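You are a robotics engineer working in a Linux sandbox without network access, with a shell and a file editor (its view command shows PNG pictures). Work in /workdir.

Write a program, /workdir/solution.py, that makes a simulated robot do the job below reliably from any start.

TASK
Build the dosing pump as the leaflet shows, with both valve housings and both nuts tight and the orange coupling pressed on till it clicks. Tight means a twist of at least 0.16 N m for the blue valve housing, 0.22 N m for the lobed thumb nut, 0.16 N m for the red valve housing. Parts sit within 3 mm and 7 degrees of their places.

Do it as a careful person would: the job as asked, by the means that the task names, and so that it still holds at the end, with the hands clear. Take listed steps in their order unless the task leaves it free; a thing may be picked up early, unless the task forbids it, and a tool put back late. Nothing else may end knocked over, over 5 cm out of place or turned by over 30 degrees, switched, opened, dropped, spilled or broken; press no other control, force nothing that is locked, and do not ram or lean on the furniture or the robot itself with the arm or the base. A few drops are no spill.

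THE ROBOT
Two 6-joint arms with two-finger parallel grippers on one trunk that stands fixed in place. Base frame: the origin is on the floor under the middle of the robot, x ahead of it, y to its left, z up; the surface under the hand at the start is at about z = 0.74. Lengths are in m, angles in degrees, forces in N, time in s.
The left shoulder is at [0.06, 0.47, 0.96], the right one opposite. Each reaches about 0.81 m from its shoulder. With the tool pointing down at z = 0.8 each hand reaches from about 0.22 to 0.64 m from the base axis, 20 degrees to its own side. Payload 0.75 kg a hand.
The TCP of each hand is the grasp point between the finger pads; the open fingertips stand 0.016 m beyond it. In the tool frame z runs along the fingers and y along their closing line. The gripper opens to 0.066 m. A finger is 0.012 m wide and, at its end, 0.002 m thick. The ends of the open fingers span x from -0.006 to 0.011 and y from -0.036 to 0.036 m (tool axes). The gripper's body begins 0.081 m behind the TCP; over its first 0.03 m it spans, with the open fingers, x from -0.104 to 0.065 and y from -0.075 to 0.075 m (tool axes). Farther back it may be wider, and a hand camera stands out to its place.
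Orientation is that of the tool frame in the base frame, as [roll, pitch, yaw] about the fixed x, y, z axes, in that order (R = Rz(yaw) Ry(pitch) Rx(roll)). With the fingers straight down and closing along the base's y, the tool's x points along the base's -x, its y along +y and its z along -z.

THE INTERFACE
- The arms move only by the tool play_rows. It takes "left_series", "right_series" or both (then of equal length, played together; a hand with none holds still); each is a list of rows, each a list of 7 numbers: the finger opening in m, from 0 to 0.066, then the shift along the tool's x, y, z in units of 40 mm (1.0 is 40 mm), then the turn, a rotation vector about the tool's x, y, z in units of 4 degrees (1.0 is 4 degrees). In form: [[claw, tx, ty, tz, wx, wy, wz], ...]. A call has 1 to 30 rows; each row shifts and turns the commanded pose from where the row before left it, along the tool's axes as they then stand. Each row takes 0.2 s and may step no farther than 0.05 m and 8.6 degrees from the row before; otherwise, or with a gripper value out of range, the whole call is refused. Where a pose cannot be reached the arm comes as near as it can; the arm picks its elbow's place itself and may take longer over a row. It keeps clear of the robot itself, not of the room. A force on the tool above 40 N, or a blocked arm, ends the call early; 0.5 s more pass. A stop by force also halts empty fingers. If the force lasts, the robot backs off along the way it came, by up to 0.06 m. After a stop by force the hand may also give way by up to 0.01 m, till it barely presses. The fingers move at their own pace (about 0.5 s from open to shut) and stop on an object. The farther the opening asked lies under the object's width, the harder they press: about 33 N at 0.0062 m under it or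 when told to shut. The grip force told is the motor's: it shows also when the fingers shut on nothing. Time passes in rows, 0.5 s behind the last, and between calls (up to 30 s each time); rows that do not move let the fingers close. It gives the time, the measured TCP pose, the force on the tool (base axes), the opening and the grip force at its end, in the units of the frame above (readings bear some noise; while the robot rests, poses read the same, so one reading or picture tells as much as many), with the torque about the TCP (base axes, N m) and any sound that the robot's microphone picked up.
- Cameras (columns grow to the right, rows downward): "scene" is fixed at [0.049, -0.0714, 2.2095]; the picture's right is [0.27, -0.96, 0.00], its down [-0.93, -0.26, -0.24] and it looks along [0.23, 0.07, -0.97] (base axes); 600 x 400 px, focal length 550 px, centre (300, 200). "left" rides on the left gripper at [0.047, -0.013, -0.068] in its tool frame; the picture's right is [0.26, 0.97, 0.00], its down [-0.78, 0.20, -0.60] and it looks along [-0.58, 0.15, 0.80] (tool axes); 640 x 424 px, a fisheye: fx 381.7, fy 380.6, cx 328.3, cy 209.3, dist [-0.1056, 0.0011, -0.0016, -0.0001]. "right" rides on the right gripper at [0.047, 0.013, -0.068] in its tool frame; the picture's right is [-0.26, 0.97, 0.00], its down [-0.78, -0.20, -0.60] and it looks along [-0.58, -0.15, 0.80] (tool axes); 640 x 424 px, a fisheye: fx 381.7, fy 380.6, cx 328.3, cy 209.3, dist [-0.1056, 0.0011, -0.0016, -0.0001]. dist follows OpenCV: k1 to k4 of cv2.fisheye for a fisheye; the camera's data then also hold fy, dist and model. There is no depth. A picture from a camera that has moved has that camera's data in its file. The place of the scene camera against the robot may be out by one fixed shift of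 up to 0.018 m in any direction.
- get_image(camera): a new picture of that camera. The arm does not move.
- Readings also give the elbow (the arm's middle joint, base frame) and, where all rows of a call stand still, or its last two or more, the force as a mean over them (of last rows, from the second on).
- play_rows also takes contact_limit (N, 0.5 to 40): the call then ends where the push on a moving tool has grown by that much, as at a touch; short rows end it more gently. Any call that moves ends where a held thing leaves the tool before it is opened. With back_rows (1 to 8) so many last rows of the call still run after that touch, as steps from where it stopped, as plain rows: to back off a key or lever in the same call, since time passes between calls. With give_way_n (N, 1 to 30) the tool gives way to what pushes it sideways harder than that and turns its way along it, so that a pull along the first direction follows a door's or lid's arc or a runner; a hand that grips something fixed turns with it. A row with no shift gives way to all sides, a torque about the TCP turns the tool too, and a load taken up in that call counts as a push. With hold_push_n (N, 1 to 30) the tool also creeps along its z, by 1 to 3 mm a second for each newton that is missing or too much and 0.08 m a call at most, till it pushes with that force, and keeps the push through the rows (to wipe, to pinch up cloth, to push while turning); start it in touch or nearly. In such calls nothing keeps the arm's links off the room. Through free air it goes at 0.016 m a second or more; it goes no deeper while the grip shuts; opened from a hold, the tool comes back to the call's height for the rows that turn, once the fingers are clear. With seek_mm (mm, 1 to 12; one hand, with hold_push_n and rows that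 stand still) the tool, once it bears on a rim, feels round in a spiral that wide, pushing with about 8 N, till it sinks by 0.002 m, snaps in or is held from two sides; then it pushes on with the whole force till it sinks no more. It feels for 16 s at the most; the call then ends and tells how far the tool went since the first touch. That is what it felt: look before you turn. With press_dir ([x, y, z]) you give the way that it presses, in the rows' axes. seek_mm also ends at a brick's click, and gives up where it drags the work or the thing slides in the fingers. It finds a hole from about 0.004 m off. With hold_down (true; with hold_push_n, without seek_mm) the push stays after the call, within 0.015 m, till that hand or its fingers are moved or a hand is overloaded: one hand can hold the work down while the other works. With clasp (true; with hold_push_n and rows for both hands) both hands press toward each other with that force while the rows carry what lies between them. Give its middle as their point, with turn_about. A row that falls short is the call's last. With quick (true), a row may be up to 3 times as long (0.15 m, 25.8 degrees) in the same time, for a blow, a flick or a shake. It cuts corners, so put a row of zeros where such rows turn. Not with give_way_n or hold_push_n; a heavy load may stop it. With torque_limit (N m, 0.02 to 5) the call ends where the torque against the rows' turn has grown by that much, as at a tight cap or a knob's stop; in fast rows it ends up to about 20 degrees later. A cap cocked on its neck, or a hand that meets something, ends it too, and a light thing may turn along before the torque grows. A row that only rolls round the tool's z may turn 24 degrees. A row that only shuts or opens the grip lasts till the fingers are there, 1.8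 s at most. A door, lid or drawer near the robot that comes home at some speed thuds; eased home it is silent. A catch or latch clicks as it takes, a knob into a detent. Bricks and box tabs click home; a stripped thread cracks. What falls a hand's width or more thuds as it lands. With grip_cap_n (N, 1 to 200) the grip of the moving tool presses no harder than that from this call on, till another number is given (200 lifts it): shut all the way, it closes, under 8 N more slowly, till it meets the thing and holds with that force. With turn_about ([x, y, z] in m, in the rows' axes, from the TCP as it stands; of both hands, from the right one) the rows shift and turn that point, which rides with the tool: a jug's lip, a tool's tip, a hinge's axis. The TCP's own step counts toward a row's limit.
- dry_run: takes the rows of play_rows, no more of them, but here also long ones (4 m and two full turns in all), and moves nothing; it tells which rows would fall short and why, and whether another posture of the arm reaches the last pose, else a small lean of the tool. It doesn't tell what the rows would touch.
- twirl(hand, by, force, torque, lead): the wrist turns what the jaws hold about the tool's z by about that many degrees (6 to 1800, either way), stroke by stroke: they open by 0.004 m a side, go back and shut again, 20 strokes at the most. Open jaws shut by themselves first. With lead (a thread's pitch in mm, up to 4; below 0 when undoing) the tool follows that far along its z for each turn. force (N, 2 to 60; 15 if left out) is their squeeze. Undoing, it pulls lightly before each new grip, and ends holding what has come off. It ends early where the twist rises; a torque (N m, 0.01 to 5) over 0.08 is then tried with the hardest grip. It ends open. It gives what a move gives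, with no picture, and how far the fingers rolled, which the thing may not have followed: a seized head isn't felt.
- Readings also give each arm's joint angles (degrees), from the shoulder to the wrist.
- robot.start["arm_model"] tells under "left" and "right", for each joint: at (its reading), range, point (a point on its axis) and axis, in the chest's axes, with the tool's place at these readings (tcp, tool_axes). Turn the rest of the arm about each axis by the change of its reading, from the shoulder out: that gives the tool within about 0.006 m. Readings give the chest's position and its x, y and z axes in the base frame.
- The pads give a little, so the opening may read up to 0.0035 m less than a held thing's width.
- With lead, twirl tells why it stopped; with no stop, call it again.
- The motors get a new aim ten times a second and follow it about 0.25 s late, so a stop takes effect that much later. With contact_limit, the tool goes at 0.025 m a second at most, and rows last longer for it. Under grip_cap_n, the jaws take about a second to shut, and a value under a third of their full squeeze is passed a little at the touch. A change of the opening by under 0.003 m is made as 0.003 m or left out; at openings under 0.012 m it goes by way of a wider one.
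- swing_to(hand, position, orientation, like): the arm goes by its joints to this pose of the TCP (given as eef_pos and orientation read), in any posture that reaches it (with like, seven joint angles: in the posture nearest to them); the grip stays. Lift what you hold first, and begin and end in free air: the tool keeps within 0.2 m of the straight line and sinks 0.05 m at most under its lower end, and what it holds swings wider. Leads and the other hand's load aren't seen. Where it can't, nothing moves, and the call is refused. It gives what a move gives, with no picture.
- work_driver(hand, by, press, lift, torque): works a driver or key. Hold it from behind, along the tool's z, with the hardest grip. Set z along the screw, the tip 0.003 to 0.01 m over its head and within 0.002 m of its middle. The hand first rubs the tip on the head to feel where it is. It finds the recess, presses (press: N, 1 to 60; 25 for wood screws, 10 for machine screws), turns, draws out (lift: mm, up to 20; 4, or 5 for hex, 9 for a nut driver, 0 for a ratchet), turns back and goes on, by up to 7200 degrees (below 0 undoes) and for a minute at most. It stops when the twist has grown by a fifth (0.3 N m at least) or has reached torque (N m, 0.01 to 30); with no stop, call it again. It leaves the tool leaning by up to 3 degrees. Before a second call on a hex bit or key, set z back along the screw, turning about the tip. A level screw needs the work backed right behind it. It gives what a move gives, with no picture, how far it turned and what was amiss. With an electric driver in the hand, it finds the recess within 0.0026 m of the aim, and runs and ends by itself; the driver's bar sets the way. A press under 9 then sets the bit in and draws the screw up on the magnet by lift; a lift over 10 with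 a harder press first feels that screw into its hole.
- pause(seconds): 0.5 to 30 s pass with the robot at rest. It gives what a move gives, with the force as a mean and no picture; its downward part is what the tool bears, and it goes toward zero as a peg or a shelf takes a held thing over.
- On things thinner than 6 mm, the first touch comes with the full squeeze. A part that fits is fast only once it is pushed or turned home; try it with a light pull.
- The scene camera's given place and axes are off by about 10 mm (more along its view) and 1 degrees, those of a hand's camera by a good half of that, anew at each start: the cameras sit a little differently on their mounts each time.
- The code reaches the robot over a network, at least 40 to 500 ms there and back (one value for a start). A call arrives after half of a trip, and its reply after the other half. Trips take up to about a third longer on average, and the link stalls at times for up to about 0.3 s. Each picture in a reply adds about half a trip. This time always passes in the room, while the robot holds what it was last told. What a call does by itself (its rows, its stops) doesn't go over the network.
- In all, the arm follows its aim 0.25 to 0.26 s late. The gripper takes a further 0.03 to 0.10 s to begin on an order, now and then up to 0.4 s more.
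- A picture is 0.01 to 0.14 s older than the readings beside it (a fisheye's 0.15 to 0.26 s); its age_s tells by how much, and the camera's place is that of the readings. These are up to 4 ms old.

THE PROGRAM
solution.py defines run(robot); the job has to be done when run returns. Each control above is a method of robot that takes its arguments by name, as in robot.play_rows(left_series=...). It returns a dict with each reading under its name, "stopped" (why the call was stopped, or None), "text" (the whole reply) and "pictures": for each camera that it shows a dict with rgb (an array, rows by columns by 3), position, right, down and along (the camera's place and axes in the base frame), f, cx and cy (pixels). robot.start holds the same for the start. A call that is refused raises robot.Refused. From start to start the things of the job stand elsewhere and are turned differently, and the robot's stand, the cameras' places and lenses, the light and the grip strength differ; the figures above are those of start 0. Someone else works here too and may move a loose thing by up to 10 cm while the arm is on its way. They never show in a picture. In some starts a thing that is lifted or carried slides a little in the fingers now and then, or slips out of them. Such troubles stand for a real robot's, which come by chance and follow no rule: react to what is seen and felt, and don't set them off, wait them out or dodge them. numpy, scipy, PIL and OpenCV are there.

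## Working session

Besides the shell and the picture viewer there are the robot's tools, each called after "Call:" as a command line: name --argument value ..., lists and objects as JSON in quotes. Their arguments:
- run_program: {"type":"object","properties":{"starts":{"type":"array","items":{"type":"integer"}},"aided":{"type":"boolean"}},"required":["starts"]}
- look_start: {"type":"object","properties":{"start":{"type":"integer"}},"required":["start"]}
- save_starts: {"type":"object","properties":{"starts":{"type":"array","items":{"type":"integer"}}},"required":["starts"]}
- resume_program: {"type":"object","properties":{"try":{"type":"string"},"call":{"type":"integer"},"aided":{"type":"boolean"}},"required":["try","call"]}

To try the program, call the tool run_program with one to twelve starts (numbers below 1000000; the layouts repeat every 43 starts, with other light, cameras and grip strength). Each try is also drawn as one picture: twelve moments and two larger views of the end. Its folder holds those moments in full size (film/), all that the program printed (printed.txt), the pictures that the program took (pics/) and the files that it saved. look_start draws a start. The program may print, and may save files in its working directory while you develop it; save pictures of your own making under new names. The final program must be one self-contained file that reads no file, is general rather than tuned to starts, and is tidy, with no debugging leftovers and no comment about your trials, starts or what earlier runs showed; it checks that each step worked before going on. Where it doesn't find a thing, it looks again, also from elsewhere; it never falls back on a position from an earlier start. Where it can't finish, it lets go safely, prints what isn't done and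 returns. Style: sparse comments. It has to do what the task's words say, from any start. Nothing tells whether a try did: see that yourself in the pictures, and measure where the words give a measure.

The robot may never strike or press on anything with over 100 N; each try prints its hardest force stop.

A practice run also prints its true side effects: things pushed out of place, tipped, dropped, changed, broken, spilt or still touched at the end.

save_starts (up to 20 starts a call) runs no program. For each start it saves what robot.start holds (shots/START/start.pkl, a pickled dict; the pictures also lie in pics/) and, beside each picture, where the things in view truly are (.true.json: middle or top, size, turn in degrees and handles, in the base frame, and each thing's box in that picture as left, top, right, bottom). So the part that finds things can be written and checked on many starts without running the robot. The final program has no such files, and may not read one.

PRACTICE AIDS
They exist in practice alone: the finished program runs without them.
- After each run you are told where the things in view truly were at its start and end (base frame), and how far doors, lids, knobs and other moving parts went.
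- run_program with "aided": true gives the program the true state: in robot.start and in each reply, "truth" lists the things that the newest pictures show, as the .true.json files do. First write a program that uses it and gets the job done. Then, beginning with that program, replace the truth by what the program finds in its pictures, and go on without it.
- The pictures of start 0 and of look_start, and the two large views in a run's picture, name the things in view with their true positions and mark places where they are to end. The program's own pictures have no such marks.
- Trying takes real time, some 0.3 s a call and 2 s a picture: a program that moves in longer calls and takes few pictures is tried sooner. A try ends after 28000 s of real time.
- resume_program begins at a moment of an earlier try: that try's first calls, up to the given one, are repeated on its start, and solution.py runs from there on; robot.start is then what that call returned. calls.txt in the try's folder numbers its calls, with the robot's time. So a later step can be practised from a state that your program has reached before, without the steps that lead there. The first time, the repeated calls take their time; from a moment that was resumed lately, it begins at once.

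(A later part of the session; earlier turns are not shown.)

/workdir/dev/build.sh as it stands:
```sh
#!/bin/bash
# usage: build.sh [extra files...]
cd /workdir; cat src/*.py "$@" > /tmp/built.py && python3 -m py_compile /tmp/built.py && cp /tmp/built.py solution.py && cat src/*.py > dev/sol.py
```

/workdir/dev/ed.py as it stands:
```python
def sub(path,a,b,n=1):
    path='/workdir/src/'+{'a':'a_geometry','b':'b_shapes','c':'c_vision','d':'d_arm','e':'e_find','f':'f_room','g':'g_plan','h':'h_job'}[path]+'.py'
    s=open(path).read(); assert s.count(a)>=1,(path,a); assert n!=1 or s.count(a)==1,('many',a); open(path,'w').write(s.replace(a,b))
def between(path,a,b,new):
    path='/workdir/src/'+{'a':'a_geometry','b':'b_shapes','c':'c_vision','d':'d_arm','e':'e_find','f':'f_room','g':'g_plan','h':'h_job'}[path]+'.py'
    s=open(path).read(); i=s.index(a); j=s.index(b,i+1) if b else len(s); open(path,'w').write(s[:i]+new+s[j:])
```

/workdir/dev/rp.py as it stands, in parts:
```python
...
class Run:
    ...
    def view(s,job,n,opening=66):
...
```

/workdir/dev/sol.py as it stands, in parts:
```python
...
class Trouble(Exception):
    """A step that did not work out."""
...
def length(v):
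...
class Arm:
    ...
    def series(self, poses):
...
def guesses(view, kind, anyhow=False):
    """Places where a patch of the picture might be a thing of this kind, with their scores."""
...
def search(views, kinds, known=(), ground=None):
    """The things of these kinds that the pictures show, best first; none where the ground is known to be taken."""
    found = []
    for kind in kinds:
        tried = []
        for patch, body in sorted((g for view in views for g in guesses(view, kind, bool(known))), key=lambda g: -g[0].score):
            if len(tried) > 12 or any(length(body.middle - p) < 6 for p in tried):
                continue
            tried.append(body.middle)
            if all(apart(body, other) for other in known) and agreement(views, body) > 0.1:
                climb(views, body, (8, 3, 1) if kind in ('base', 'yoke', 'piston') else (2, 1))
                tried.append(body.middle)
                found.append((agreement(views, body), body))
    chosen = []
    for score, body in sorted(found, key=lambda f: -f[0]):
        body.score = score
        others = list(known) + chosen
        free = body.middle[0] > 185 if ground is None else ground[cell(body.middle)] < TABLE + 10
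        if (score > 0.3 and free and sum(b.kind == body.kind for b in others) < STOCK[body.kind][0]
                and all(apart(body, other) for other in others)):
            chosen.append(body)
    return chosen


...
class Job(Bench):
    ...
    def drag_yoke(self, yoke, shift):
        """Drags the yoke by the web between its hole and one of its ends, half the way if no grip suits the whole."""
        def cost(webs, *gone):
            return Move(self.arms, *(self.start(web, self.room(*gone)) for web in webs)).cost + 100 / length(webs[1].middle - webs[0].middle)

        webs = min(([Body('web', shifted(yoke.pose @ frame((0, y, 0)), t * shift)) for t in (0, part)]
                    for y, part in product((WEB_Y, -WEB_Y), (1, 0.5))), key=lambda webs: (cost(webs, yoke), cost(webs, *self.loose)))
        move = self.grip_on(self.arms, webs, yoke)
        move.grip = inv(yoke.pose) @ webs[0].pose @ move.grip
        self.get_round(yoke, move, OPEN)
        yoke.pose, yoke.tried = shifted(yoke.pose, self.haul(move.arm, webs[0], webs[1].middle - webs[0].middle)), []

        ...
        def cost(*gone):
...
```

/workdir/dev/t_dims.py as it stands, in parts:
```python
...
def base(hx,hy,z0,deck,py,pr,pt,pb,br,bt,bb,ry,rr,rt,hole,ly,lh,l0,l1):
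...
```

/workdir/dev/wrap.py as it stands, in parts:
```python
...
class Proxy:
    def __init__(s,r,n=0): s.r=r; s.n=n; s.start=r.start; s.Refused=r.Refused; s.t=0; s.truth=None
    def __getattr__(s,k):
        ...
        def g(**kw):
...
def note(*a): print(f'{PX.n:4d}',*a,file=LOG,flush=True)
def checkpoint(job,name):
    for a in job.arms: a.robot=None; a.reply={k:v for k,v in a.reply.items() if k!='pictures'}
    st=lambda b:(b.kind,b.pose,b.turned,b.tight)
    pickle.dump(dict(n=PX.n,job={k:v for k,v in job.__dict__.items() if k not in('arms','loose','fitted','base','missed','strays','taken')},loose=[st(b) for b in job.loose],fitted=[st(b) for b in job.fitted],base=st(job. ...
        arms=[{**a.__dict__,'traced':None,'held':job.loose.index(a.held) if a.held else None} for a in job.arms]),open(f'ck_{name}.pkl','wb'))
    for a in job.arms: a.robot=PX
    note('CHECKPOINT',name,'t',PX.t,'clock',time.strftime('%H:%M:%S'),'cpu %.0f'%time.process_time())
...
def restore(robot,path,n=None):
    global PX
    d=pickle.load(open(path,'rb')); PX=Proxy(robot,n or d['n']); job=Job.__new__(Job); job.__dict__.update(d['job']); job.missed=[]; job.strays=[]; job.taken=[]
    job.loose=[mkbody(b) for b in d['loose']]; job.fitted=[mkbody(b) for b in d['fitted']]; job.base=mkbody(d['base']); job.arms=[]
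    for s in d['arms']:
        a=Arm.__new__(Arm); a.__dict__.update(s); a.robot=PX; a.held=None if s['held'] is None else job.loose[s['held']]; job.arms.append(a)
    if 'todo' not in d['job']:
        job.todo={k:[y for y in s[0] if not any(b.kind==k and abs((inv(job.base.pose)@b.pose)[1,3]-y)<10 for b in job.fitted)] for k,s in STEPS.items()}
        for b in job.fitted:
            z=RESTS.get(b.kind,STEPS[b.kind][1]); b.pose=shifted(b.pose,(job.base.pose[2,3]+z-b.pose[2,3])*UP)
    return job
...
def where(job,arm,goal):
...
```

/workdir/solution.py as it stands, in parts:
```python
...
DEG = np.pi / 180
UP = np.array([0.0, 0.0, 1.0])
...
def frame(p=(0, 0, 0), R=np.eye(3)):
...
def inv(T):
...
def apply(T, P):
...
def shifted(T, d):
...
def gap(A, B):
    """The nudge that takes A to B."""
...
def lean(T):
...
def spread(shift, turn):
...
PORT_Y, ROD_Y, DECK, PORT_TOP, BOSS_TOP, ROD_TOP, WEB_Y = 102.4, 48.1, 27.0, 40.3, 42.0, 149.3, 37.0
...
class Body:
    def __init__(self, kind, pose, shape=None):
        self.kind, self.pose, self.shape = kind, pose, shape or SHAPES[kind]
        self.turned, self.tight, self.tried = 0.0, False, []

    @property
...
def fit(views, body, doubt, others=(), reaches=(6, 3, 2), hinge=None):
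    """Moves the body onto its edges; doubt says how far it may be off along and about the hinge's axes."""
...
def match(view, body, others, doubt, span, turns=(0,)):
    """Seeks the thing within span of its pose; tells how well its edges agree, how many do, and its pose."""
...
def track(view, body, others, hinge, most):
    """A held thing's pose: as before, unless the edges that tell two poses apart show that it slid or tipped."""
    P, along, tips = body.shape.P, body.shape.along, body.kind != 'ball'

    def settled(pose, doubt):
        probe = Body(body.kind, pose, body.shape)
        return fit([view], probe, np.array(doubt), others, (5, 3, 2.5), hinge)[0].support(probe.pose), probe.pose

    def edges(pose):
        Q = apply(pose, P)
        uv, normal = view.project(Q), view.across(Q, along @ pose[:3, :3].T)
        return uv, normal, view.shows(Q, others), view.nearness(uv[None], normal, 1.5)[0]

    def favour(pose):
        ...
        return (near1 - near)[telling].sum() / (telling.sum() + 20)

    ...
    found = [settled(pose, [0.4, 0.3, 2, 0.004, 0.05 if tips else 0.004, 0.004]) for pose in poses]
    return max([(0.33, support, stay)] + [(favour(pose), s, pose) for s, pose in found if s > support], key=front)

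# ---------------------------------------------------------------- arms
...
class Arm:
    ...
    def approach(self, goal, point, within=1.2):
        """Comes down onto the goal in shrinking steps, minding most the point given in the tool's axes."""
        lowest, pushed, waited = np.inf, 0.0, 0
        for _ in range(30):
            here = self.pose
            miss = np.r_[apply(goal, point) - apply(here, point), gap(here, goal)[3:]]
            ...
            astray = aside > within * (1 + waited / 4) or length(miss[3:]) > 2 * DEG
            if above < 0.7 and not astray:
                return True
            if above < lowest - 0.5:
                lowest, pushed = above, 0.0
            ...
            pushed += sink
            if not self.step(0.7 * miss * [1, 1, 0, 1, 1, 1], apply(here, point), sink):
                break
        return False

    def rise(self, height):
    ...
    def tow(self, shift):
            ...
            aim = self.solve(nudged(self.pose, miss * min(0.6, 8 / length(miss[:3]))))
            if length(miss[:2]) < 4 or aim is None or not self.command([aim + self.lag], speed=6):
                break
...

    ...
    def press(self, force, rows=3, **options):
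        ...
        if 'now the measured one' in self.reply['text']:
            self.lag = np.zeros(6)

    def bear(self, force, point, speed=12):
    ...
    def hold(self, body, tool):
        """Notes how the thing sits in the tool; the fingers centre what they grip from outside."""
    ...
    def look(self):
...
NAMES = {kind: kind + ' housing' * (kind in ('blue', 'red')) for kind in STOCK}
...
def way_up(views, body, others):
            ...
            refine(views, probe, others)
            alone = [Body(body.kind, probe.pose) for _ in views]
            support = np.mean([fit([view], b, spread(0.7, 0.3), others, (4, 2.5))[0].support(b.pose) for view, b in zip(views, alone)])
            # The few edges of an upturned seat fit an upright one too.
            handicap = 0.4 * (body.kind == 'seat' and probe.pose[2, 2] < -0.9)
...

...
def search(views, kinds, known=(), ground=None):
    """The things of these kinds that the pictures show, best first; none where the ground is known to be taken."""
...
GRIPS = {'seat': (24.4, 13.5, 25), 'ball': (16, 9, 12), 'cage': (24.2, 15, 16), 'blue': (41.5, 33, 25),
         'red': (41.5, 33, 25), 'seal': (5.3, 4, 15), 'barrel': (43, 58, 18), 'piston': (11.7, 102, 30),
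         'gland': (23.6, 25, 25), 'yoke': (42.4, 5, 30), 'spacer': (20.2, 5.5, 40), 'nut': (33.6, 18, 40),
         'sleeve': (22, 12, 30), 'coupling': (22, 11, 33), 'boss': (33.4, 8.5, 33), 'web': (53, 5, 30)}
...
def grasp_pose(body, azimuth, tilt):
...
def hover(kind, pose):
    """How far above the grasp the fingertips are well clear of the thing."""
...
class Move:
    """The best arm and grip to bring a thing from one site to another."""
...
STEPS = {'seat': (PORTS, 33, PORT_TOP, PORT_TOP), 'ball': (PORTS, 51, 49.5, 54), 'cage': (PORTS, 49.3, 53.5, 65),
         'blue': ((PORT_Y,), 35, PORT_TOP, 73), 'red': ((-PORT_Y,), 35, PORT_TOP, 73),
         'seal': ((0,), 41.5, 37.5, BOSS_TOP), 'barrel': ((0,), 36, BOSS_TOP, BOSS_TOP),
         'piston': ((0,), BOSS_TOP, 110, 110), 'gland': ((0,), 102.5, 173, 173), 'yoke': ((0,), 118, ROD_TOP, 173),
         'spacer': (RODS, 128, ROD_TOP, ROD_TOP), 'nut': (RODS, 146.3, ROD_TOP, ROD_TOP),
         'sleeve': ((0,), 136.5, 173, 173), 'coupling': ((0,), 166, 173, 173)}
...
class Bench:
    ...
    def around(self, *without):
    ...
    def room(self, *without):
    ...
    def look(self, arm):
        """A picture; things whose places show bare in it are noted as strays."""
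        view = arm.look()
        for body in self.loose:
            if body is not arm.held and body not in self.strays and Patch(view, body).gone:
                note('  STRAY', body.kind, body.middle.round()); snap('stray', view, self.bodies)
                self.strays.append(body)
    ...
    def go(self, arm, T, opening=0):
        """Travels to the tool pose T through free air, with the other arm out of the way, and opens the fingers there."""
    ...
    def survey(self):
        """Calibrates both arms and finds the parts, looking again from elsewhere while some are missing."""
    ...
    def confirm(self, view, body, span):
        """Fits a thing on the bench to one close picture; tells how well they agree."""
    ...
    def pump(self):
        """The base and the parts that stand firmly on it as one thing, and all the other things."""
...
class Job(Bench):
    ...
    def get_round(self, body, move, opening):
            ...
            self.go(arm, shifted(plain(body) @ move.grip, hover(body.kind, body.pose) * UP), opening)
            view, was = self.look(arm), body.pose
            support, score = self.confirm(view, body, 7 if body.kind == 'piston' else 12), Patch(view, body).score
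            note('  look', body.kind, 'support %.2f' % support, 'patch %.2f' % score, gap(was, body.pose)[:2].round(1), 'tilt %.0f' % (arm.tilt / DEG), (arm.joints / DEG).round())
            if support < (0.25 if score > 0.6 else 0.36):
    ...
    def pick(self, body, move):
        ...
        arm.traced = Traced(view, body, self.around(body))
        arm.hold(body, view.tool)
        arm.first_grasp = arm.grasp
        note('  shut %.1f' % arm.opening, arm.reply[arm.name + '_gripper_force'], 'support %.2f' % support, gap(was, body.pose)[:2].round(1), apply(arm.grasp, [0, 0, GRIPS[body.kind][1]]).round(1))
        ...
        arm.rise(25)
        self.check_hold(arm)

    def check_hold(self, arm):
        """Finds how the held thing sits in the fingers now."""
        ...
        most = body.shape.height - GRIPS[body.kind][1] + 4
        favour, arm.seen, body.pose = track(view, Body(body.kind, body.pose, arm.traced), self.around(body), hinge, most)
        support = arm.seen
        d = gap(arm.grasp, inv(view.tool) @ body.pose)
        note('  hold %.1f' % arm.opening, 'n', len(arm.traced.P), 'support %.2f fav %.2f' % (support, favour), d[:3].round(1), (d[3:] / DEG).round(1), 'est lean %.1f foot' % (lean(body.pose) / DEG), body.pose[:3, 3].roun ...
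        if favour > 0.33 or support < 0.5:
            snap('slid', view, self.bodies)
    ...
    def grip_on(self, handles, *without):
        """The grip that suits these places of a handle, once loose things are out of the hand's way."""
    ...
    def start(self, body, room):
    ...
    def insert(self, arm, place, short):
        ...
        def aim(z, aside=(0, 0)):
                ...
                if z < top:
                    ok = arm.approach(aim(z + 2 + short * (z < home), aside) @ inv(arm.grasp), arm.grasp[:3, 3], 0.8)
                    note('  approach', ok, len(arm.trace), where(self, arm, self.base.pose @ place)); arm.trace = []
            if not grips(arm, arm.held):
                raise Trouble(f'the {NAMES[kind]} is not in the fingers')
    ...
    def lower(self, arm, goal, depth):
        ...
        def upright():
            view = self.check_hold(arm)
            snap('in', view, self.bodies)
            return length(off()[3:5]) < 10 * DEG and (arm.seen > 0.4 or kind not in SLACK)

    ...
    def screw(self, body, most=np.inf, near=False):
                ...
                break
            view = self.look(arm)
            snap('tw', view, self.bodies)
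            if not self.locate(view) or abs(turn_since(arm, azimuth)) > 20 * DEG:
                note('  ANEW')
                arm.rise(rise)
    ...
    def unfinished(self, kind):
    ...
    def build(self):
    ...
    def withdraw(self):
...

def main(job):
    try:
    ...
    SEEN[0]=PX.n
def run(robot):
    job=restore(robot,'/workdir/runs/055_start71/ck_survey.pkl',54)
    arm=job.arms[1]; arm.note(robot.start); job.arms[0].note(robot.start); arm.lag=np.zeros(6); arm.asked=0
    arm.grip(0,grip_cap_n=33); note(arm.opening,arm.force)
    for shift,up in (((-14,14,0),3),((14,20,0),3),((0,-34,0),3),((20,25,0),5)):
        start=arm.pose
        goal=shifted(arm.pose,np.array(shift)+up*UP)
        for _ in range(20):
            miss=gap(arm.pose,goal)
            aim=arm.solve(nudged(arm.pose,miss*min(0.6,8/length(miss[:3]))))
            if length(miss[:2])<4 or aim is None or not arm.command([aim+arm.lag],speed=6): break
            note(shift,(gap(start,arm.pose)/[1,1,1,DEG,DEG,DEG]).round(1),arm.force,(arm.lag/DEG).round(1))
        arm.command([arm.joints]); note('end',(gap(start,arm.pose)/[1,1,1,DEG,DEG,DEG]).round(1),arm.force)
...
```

```bash
cd /workdir/dev; python3 - <<'E'
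from ed import *
sub('h',".cost + 100 / length(webs",".cost + 400 / length(webs")
E
grep -n "note(\|snap(\|stage(\|trace\b\|where(\|\.score = " ../src/*.py | cut -c8-190; awk 'length>130 && !/note\(/' ../src/*.py | cut -c1-170
```

```text
b_shapes.py:41:        t = room / np.where(abs(rate) < 1e-9, 1e-9, rate)
b_shapes.py:42:        return np.where(rate < 0, t, 0).max(1).clip(0) < np.where(rate >= 0, t, 1).min(1).clip(None, 1)
c_vision.py:147:        return np.where(self.hidden[v, u], 0.3, np.exp(-0.5 * (self.to_edges[way, v, u] / width) ** 2))
d_arm.py:24:        self.lag, self.trace = np.zeros(6), []
d_arm.py:26:        self.note(start)
d_arm.py:28:    def note(self, reply):
d_arm.py:129:            self.note(self.robot.play_rows(**self.series(poses[i:i + 31]), **options))
d_arm.py:166:        stirred = abs(moved) > STIR * np.where(moved * self.lag < 0, 4, 1)
d_arm.py:167:        self.lag = np.where(stirred, np.sign(moved) * band, np.clip(self.lag, -1.3 * band, 1.3 * band))
d_arm.py:173:            lag = np.where(abs(q - last) > 0.1 * DEG, np.sign(q - last) * self.band(q), lag)
d_arm.py:205:            self.trace.append(np.r_[miss[:3], miss[3:] / DEG].round(1))
e_find.py:36:        self.share = self.score = self.weight = self.clear = self.own = 0.0
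e_find.py:60:        self.score = (self.own + 1 - mat[inside].mean()) / 2 - own[around].mean() - 0.3 * (1 - self.clear)
e_find.py:142:    note('  ways', *['%.0f/%.0f %.2f %.2f;' % (lean(T) / DEG, heading(T[:, 2]) / DEG, s, t - s) for t, s, T in sorted(ranked, key=front, reverse=True)[:5]])
e_find.py:209:        body.score = score
h_job.py:3:def note(*a):
h_job.py:7:def snap(*a):
h_job.py:81:                note('  STRAY', body.kind, body.middle.round()); snap('stray', view, self.bodies)
h_job.py:112:            note('survey', len(found), [(b.kind, round(b.score, 2)) for b in found if b.score < 0.5])
h_job.py:189:            snap('for', views[-1], known)
h_job.py:192:                note('  found', kind, len(views), body.middle.round(), 'score %.2f' % body.score, fooled)
h_job.py:214:        note('  base support %.2f n %d' % (support, count), gap(self.base.pose, pose)[:3].round(1), 'z %.1f yaw %.1f' % (pose[2, 3] - TABLE, heading(pose[:, 0]) / DEG))
h_job.py:243:            snap('base', seen, self.bodies)
h_job.py:274:            note('  gauge ball %.2f bore %.2f' % (ball, bore))
h_job.py:283:        note('  gauge', body.kind, 'support %.2f' % support, gap(body.pose, pose)[:3].round(1), 'z %.1f' % (pose[2, 3] - self.base.pose[2, 3]), 'own %.2f' % Patch(view, b
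h_job.py:302:            note('  look', body.kind, 'support %.2f' % support, 'patch %.2f' % score, gap(was, body.pose)[:2].round(1), 'tilt %.0f' % (arm.tilt / DEG), (arm.joints / DEG)
h_job.py:304:                snap('gone', view, self.bodies)
h_job.py:312:        note('  approach', len(arm.trace), arm.trace[-1]); arm.trace = []
h_job.py:325:        note('  shut %.1f' % arm.opening, arm.reply[arm.name + '_gripper_force'], 'support %.2f' % support, gap(was, body.pose)[:2].round(1), apply(arm.grasp, [0, 0, GRIP
h_job.py:326:        snap('shut', view, self.bodies)
h_job.py:334:            snap('lost', view, self.bodies)
h_job.py:341:        note('  hold %.1f' % arm.opening, 'n', len(arm.traced.P), 'support %.2f fav %.2f' % (support, favour), d[:3].round(1), (d[3:] / DEG).round(1), 'est lean %.1f foot
h_job.py:343:            snap('slid', view, self.bodies)
h_job.py:367:        note('  bare %.2f of %d' % (bare.mean() if len(bare) else -1, len(bare)))
h_job.py:369:            arm.approach(shifted(goal, UP) @ inv(arm.grasp), arm.grasp[:3, 3], 2.5); arm.trace = []
h_job.py:371:        note('  touch', where(self, arm, goal))
h_job.py:374:            snap('taken', view, self.bodies)
h_job.py:411:        note('DRAG', handle.kind, shift.round(), arm.name, arm.opening, gap(start, arm.pose)[:3].round(1), arm.force)
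h_job.py:430:        arm.approach(self.spot(0, DECK) @ move.grip, move.pad); arm.trace = []
h_job.py:468:        note('RELAY', body.kind, move.arm.name, 'cost %.1f' % move.cost, 'at', body.middle.round(), 'to', move.site.pose[:3, 3].round(), 'lean %.0f' % (lean(move.site.pos
h_job.py:563:                note('MOVE', kind, move.arm.name, 'cost %.1f' % move.cost, 'at', body.middle.round(), 'to', move.site.pose[:3, 3].round())
h_job.py:593:                    note('  approach', ok, len(arm.trace), where(self, arm, self.base.pose @ place)); arm.trace = []
h_job.py:617:            snap('in', view, self.bodies)
h_job.py:626:            note('  press', where(self, arm, goal))
h_job.py:632:                note('  seek', where(self, arm, goal))
h_job.py:648:            note('  stroke %.0f' % (turn_since(arm, start) / DEG), arm.force, arm.moment, '%.1f' % arm.opening)
h_job.py:656:                note('  tighten %.1f' % (turn_since(arm, start) / DEG), arm.force, arm.moment, '%.1f' % arm.opening, (gap(swung(first, body.middle, -turn_since(arm, start
h_job.py:676:        note('  strokes', arm.name, tilt / DEG, start / DEG, angle / DEG)
h_job.py:682:            snap('tw', view, self.bodies)
h_job.py:684:                note('  ANEW')
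h_job.py:690:                arm.approach(goal, pad(body.kind), 1.4); note('  approach', len(arm.trace), arm.trace[-1]); arm.trace = []
h_job.py:707:        note('  tight', body.tight, 'after %.0f' % (body.turned / DEG))
h_job.py:730:        note('  click', arm.name, np.array(way) / DEG)
h_job.py:735:            arm.approach(shifted(press_pose(body, *way), 1.5 * UP), TIP, 0.8); arm.trace = []
h_job.py:739:                note('  click', force, (apply(arm.pose, TIP) - start).round(1), arm.force, (arm.lag / DEG))
h_job.py:759:            snap('done', view, self.bodies)
h_job.py:789:        note('  started', where(self, arm, goal))
h_job.py:793:            note('  tug', where(self, arm, goal))
h_job.py:800:        place = inv(self.base.pose) @ goal; note('  short', short)
h_job.py:808:            note('  FELL over its place')
h_job.py:856:                if not self.unfinished(kind): stage(self, kind)
h_job.py:858:                note('TROUBLE', trouble)
h_job.py:880:            stage(job, 'survey')
                (240, 400, 975, 15, -14, 0), (250, 520, 975, 20, -12, 0), (430, 520, 975, -35, 0, 15), (500, 330, 975, 10, 12, -15),
            support = np.mean([fit([view], b, spread(0.7, 0.3), others, (4, 2.5))[0].support(b.pose) for view, b in zip(views, alone)])
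        support, count, pose = match(view, *self.pump(), np.array([3, 3, 0.8, 0.002, 0.002, 0.02]), 11, np.arange(-3, 4) * 1.3 * DEG)
            return Move(self.arms, *(self.start(web, self.room(*gone)) for web in webs)).cost + 400 / length(webs[1].middle - webs[0].middle)
                    for y, part in product((WEB_Y, -WEB_Y), (1, 0.5))), key=lambda webs: (cost(webs, yoke), cost(webs, *self.loose)))
                    self.go(arm, shifted(grasp_pose(body, azimuth, tilt), hover(body.kind, body.pose) * UP), GRIPS[body.kind][0] + 9)
```

```bash
cd /workdir/dev; cat > e_tmp.py <<'E'
from ed import *
sub('d',"        self.lag, self.trace = np.zeros(6), []\n","        self.lag = np.zeros(6)\n")
sub('d',"""        lowest, pushed, waited = np.inf, 0.0, 0
""","""        lowest, pushed, waited = np.inf, 0.0, 0
        self.trace = []  #D
""")
sub('d',"miss[3:] / DEG].round(1))\n","miss[3:] / DEG].round(1))  #D\n")
sub('d',"""            if above < 0.7 and not astray:
                return True
""","""            if above < 0.7 and not astray:
                break
""")
sub('d',"""apply(here, point), sink):
                break
        return False
""","""apply(here, point), sink):
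                break
        note('  approach', len(self.trace), self.trace[-1], self.force)
""")
sub('d',"""                (240, 400, 975, 15, -14, 0), (250, 520, 975, 20, -12, 0), (430, 520, 975, -35, 0, 15), (500, 330, 975, 10, 12, -15),
                (450, 170, 975, -25, 15, 12), (390, 60, 965, -60, 5, -10), (270, 90, 975, 5, -12, 0),
                (300, 190, 975, -100, -5, 15), (330, 330, 975, -70, -15, -15), (400, 230, 965, 55, -5, 10)):""","""                (240, 400, 975, 15, -14, 0), (250, 520, 975, 20, -12, 0), (430, 520, 975, -35, 0, 15),
                (500, 330, 975, 10, 12, -15), (450, 170, 975, -25, 15, 12), (390, 60, 965, -60, 5, -10),
                (270, 90, 975, 5, -12, 0), (300, 190, 975, -100, -5, 15), (330, 330, 975, -70, -15, -15),
                (400, 230, 965, 55, -5, 10)):""")
sub('b',"        self.turned, self.tight, self.tried = 0.0, False, []\n","        self.score, self.turned, self.tight, self.tried = 0.0, 0.0, False, []\n")
sub('e',"""            alone = [Body(body.kind, probe.pose) for _ in views]
            support = np.mean([fit([view], b, spread(0.7, 0.3), others, (4, 2.5))[0].support(b.pose) for view, b in zip(views, alone)])
""","""            alone = {view: Body(body.kind, probe.pose) for view in views}
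            support = np.mean([fit([view], b, spread(0.7, 0.3), others, (4, 2.5))[0].support(b.pose) for view, b in alone.items()])
""")
sub('h',"""def note(*a):
    pass


def snap(*a):
    pass


""","""def note(*a): pass  #D
def snap(*a): pass  #D
def stage(*a): pass  #D
""")
sub('h',"""        support, count, pose = match(view, *self.pump(), np.array([3, 3, 0.8, 0.002, 0.002, 0.02]), 11, np.arange(-3, 4) * 1.3 * DEG)
""","""        doubt = np.array([3, 3, 0.8, 0.002, 0.002, 0.02])
        support, count, pose = match(view, *self.pump(), doubt, 11, np.arange(-3, 4) * 1.3 * DEG)
""")
sub('h',"        note('  approach', len(arm.trace), arm.trace[-1]); arm.trace = []\n        if length","        if length")
sub('h',"""        view, was = self.look(arm), body.pose
        support = self.confirm(view, body, 3)
        arm.traced""","""        view = self.look(arm)
        was = body.pose  #D
        self.confirm(view, body, 3)
        arm.traced""")
sub('h',"""arm.reply[arm.name + '_gripper_force'], 'support %.2f' % support, gap(was""","""arm.reply[arm.name + '_gripper_force'], gap(was""")
between('h',"        favour, arm.seen, body.pose = track(","        arm.hold(body, view.tool)\n        return view","""        arm.seen, body.pose = track(view, Body(body.kind, body.pose, arm.traced), self.around(body), hinge, most)
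        d = gap(arm.grasp, inv(view.tool) @ body.pose)  #D
        note('  hold %.1f' % arm.opening, 'n', len(arm.traced.P), 'support %.2f' % arm.seen, d[:3].round(1), (d[3:] / DEG).round(1), 'est lean %.1f foot' % (lean(body.pose) / DEG), body.pose[:3, 3].round(1))
        if length(d[:3]) > 1.5 or arm.seen < 0.5: snap('slid', view, self.bodies)  #D
""")
sub('c',"for s, pose in found if s > support], key=front)\n","for s, pose in found if s > support], key=front)[1:]\n")
sub('c','''"""A held thing's pose: as before, unless the edges that tell two poses apart show that it slid or tipped."""''',
  '''"""How well a held thing shows, and its pose: as before, unless telling edges show that it slid or tipped."""''')
sub('h',"; arm.trace = []\n","\n",0)
sub('h',"""                    ok = arm.approach(aim(z + 2 + short * (z < home), aside) @ inv(arm.grasp), arm.grasp[:3, 3], 0.8)
                    note('  approach', ok, len(arm.trace), where(self, arm, self.base.pose @ place))
""","""                    arm.approach(aim(z + 2 + short * (z < home), aside) @ inv(arm.grasp), arm.grasp[:3, 3], 0.8)
                    note('  at', where(self, arm, self.base.pose @ place))
""")
sub('h',"; note('  approach', len(arm.trace), arm.trace[-1])\n","\n")
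sub('h',"place = inv(self.base.pose) @ goal; note('  short', short)","place = inv(self.base.pose) @ goal\n        note('  short', short)")
sub('h',"""            view = self.check_hold(arm)
            snap('in', view, self.bodies)
""","""            self.check_hold(arm)
            snap('in', self.last_view, self.bodies)
""")
sub('h',"        view = arm.look()\n        for body in self.loose:\n","        view = arm.look()\n        self.last_view = view  #D\n        for body in self.loose:\n")
sub('h',"""                if not self.unfinished(kind): stage(self, kind)
            except Trouble as trouble:
                note('TROUBLE', trouble)
""","""                if not self.unfinished(kind):
                    print(f'Done: {NAMES[kind]}.')
                    stage(self, kind)
            except Trouble as trouble:
                print(f'Trouble: {trouble}.')
                note('TROUBLE', trouble)
""")
between('h',"        def cost(webs, *gone):","        move = self.grip_on(self.arms, webs, yoke)",'''        def ends(y, part):
            return [Body('web', shifted(yoke.pose @ frame((0, y, 0)), t * shift)) for t in (0, part)]

        def costs(way):
            rooms = self.room(yoke), self.room(*self.loose)
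            return [Move(self.arms, *(self.start(web, room) for web in ends(*way))).cost - 16 * way[1] for room in rooms]

        webs = ends(*min(product((WEB_Y, -WEB_Y), (1, 0.5)), key=costs))
''')
sub('h',"""                    self.go(arm, shifted(grasp_pose(body, azimuth, tilt), hover(body.kind, body.pose) * UP), GRIPS[body.kind][0] + 9)
""","""                    above = shifted(grasp_pose(body, azimuth, tilt), hover(body.kind, body.pose) * UP)
                    self.go(arm, above, GRIPS[body.kind][0] + 9)
""")
between('h',"def main(job):",None,'''def run(robot):
    job = Job(robot)
    try:
        job.survey()
        stage(job, 'survey')
        job.build()
        print('The pump is built.')
    except Trouble as trouble:
        print(f'Stopped: {trouble}. Not done:', ', '.join(NAMES[kind] for kind in STEPS if job.unfinished(kind)))
    finally:
        job.withdraw()
''')
E
python3 e_tmp.py
cat > final.py <<'E'
# writes the tidy solution from src
import re,glob,ast,sys
src=''.join(open(p).read() for p in sorted(glob.glob('/workdir/src/*.py')))
out=[l for l in src.split('\n') if not l.endswith('#D') and not re.match(r'\s*(note|snap|stage)\(',l)]
text='\n'.join(out).rstrip('\n')+'\n'
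text=re.sub(r'\n+(# -{20,} .*)\n+',r'\n\n\n\1\n\n',text)
tree=ast.parse(text)
assert not re.search(r'(?<![.\w])(note|snap|stage|where)\((?!self, reply)|\.trace\b|#D|last_view',text)
# unused locals and names
for f in ast.walk(tree):
    if isinstance(f,ast.FunctionDef):
        st={n.id for n in ast.walk(f) if isinstance(n,ast.Name) and isinstance(n.ctx,ast.Store)}|{a.arg for a in f.args.args}
        ld={n.id for n in ast.walk(f) if isinstance(n,ast.Name) and isinstance(n.ctx,ast.Load)}
        if st-ld-{'_','self'}: print('unused in',f.name,st-ld-{'_','self'})
words=re.findall(r'\w+',text)
for n in ast.walk(tree):
    names=[n.name] if isinstance(n,(ast.FunctionDef,ast.ClassDef)) else [a.asname or a.name for a in n.names] if isinstance(n,(ast.Import,ast.ImportFrom)) else [n.id] if isinstance(n,ast.Name) and n.id.isupper() else [n.attr] if isinstance(n,ast.Attribute) and isinstance(n.ctx,ast.Store) else []
    for x in names:
        if words.count(x)<2 and x not in('run','__init__') and '.' not in x: print('once:',x)
for i,l in enumerate(text.split('\n')):
    if len(l)>130: print('long',i+1,len(l))
open(sys.argv[1] if len(sys.argv)>1 else '/workdir/solution.py','w').write(text); print(len(text.split('\n')),'lines')
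E
python3 final.py /tmp/final.py
cat > m.py <<'E'
_run=run
def run(robot):
    global PX
    PX=Proxy(robot); note('START clock',time.strftime('%H:%M:%S')); _run(PX)
def main(job):
    try:
        job.build(); print('The pump is built.')
    except Trouble as trouble: print('Stopped',trouble)
    finally: job.withdraw()
E
sed -i "s/'missed','strays','taken')}/'missed','strays','taken','last_view')}/; s/job.missed=\[\]; job.strays=\[\]; job.taken=\[\]/job.missed=[]; job.strays=[]; job.taken=[]; job.unsure=False/" wrap.py rp.py; grep -n "last_view\|unsure" wrap.py rp.py | cut -c1-120
```

```text
unused in search {'patch'}
unused in outline {'step', 'eye'}
long 1027 131
2393 lines
wrap.py:24:    pickle.dump(dict(n=PX.n,job={k:v for k,v in job.__dict__.items() if k not in('arms','loose','fitted','bas
wrap.py:34:    d=pickle.load(open(path,'rb')); PX=Proxy(robot,n or d['n']); job=Job.__new__(Job); job.__dict__.update(d[
rp.py:13:        d=([c for c in s.cks if c['n']<=n] or s.cks[:1])[-1]; job=cls.__new__(cls); job.__dict__.update(pickle.
```

```bash
cd /workdir/dev; sed -n 1027p /tmp/final.py; cat > e_tmp.py <<'E'
from ed import *
sub('e',"""        for patch, body in sorted((g for view in views for g in guesses(view, kind, bool(known))), key=lambda g: -g[0].score):""",
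"""        for _, body in sorted((g for view in views for g in guesses(view, kind, bool(known))), key=lambda g: -g[0].score):""")
sub('d',"""            self.note(self.robot.play_rows(**self.series(poses[i:i + 31]), **options))
""","""            try:
                self.note(self.robot.play_rows(**self.series(poses[i:i + 31]), **options))
            except self.robot.Refused as refusal:
                raise Trouble(f'a move was refused ({refusal})') from None
""")
sub('e',"""            support = np.mean([fit([view], b, spread(0.7, 0.3), others, (4, 2.5))[0].support(b.pose) for view, b in alone.items()])
""","""            support = np.mean([fit([v], b, spread(0.7, 0.3), others, (4, 2.5))[0].support(b.pose) for v, b in alone.items()])
""")
E
python3 e_tmp.py; python3 final.py /tmp/final.py
cat > m_rev.py <<'E'
_install=Job.install
def install(self,kind):
    _install(self,kind)
    if np.random.default_rng(PX.n).random()<0.3: self.unsure=True; note('FORCED REVIEW')
Job.install=install
E
cd /workdir; echo $(( $(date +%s)+170*60 )) > dev/deadline; dev/build.sh dev/wrap.py dev/m.py dev/m_rev.py
```

```text
            support = np.mean([fit([view], b, spread(0.7, 0.3), others, (4, 2.5))[0].support(b.pose) for view, b in alone.items()])
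unused in outline {'eye', 'step'}
2396 lines
```

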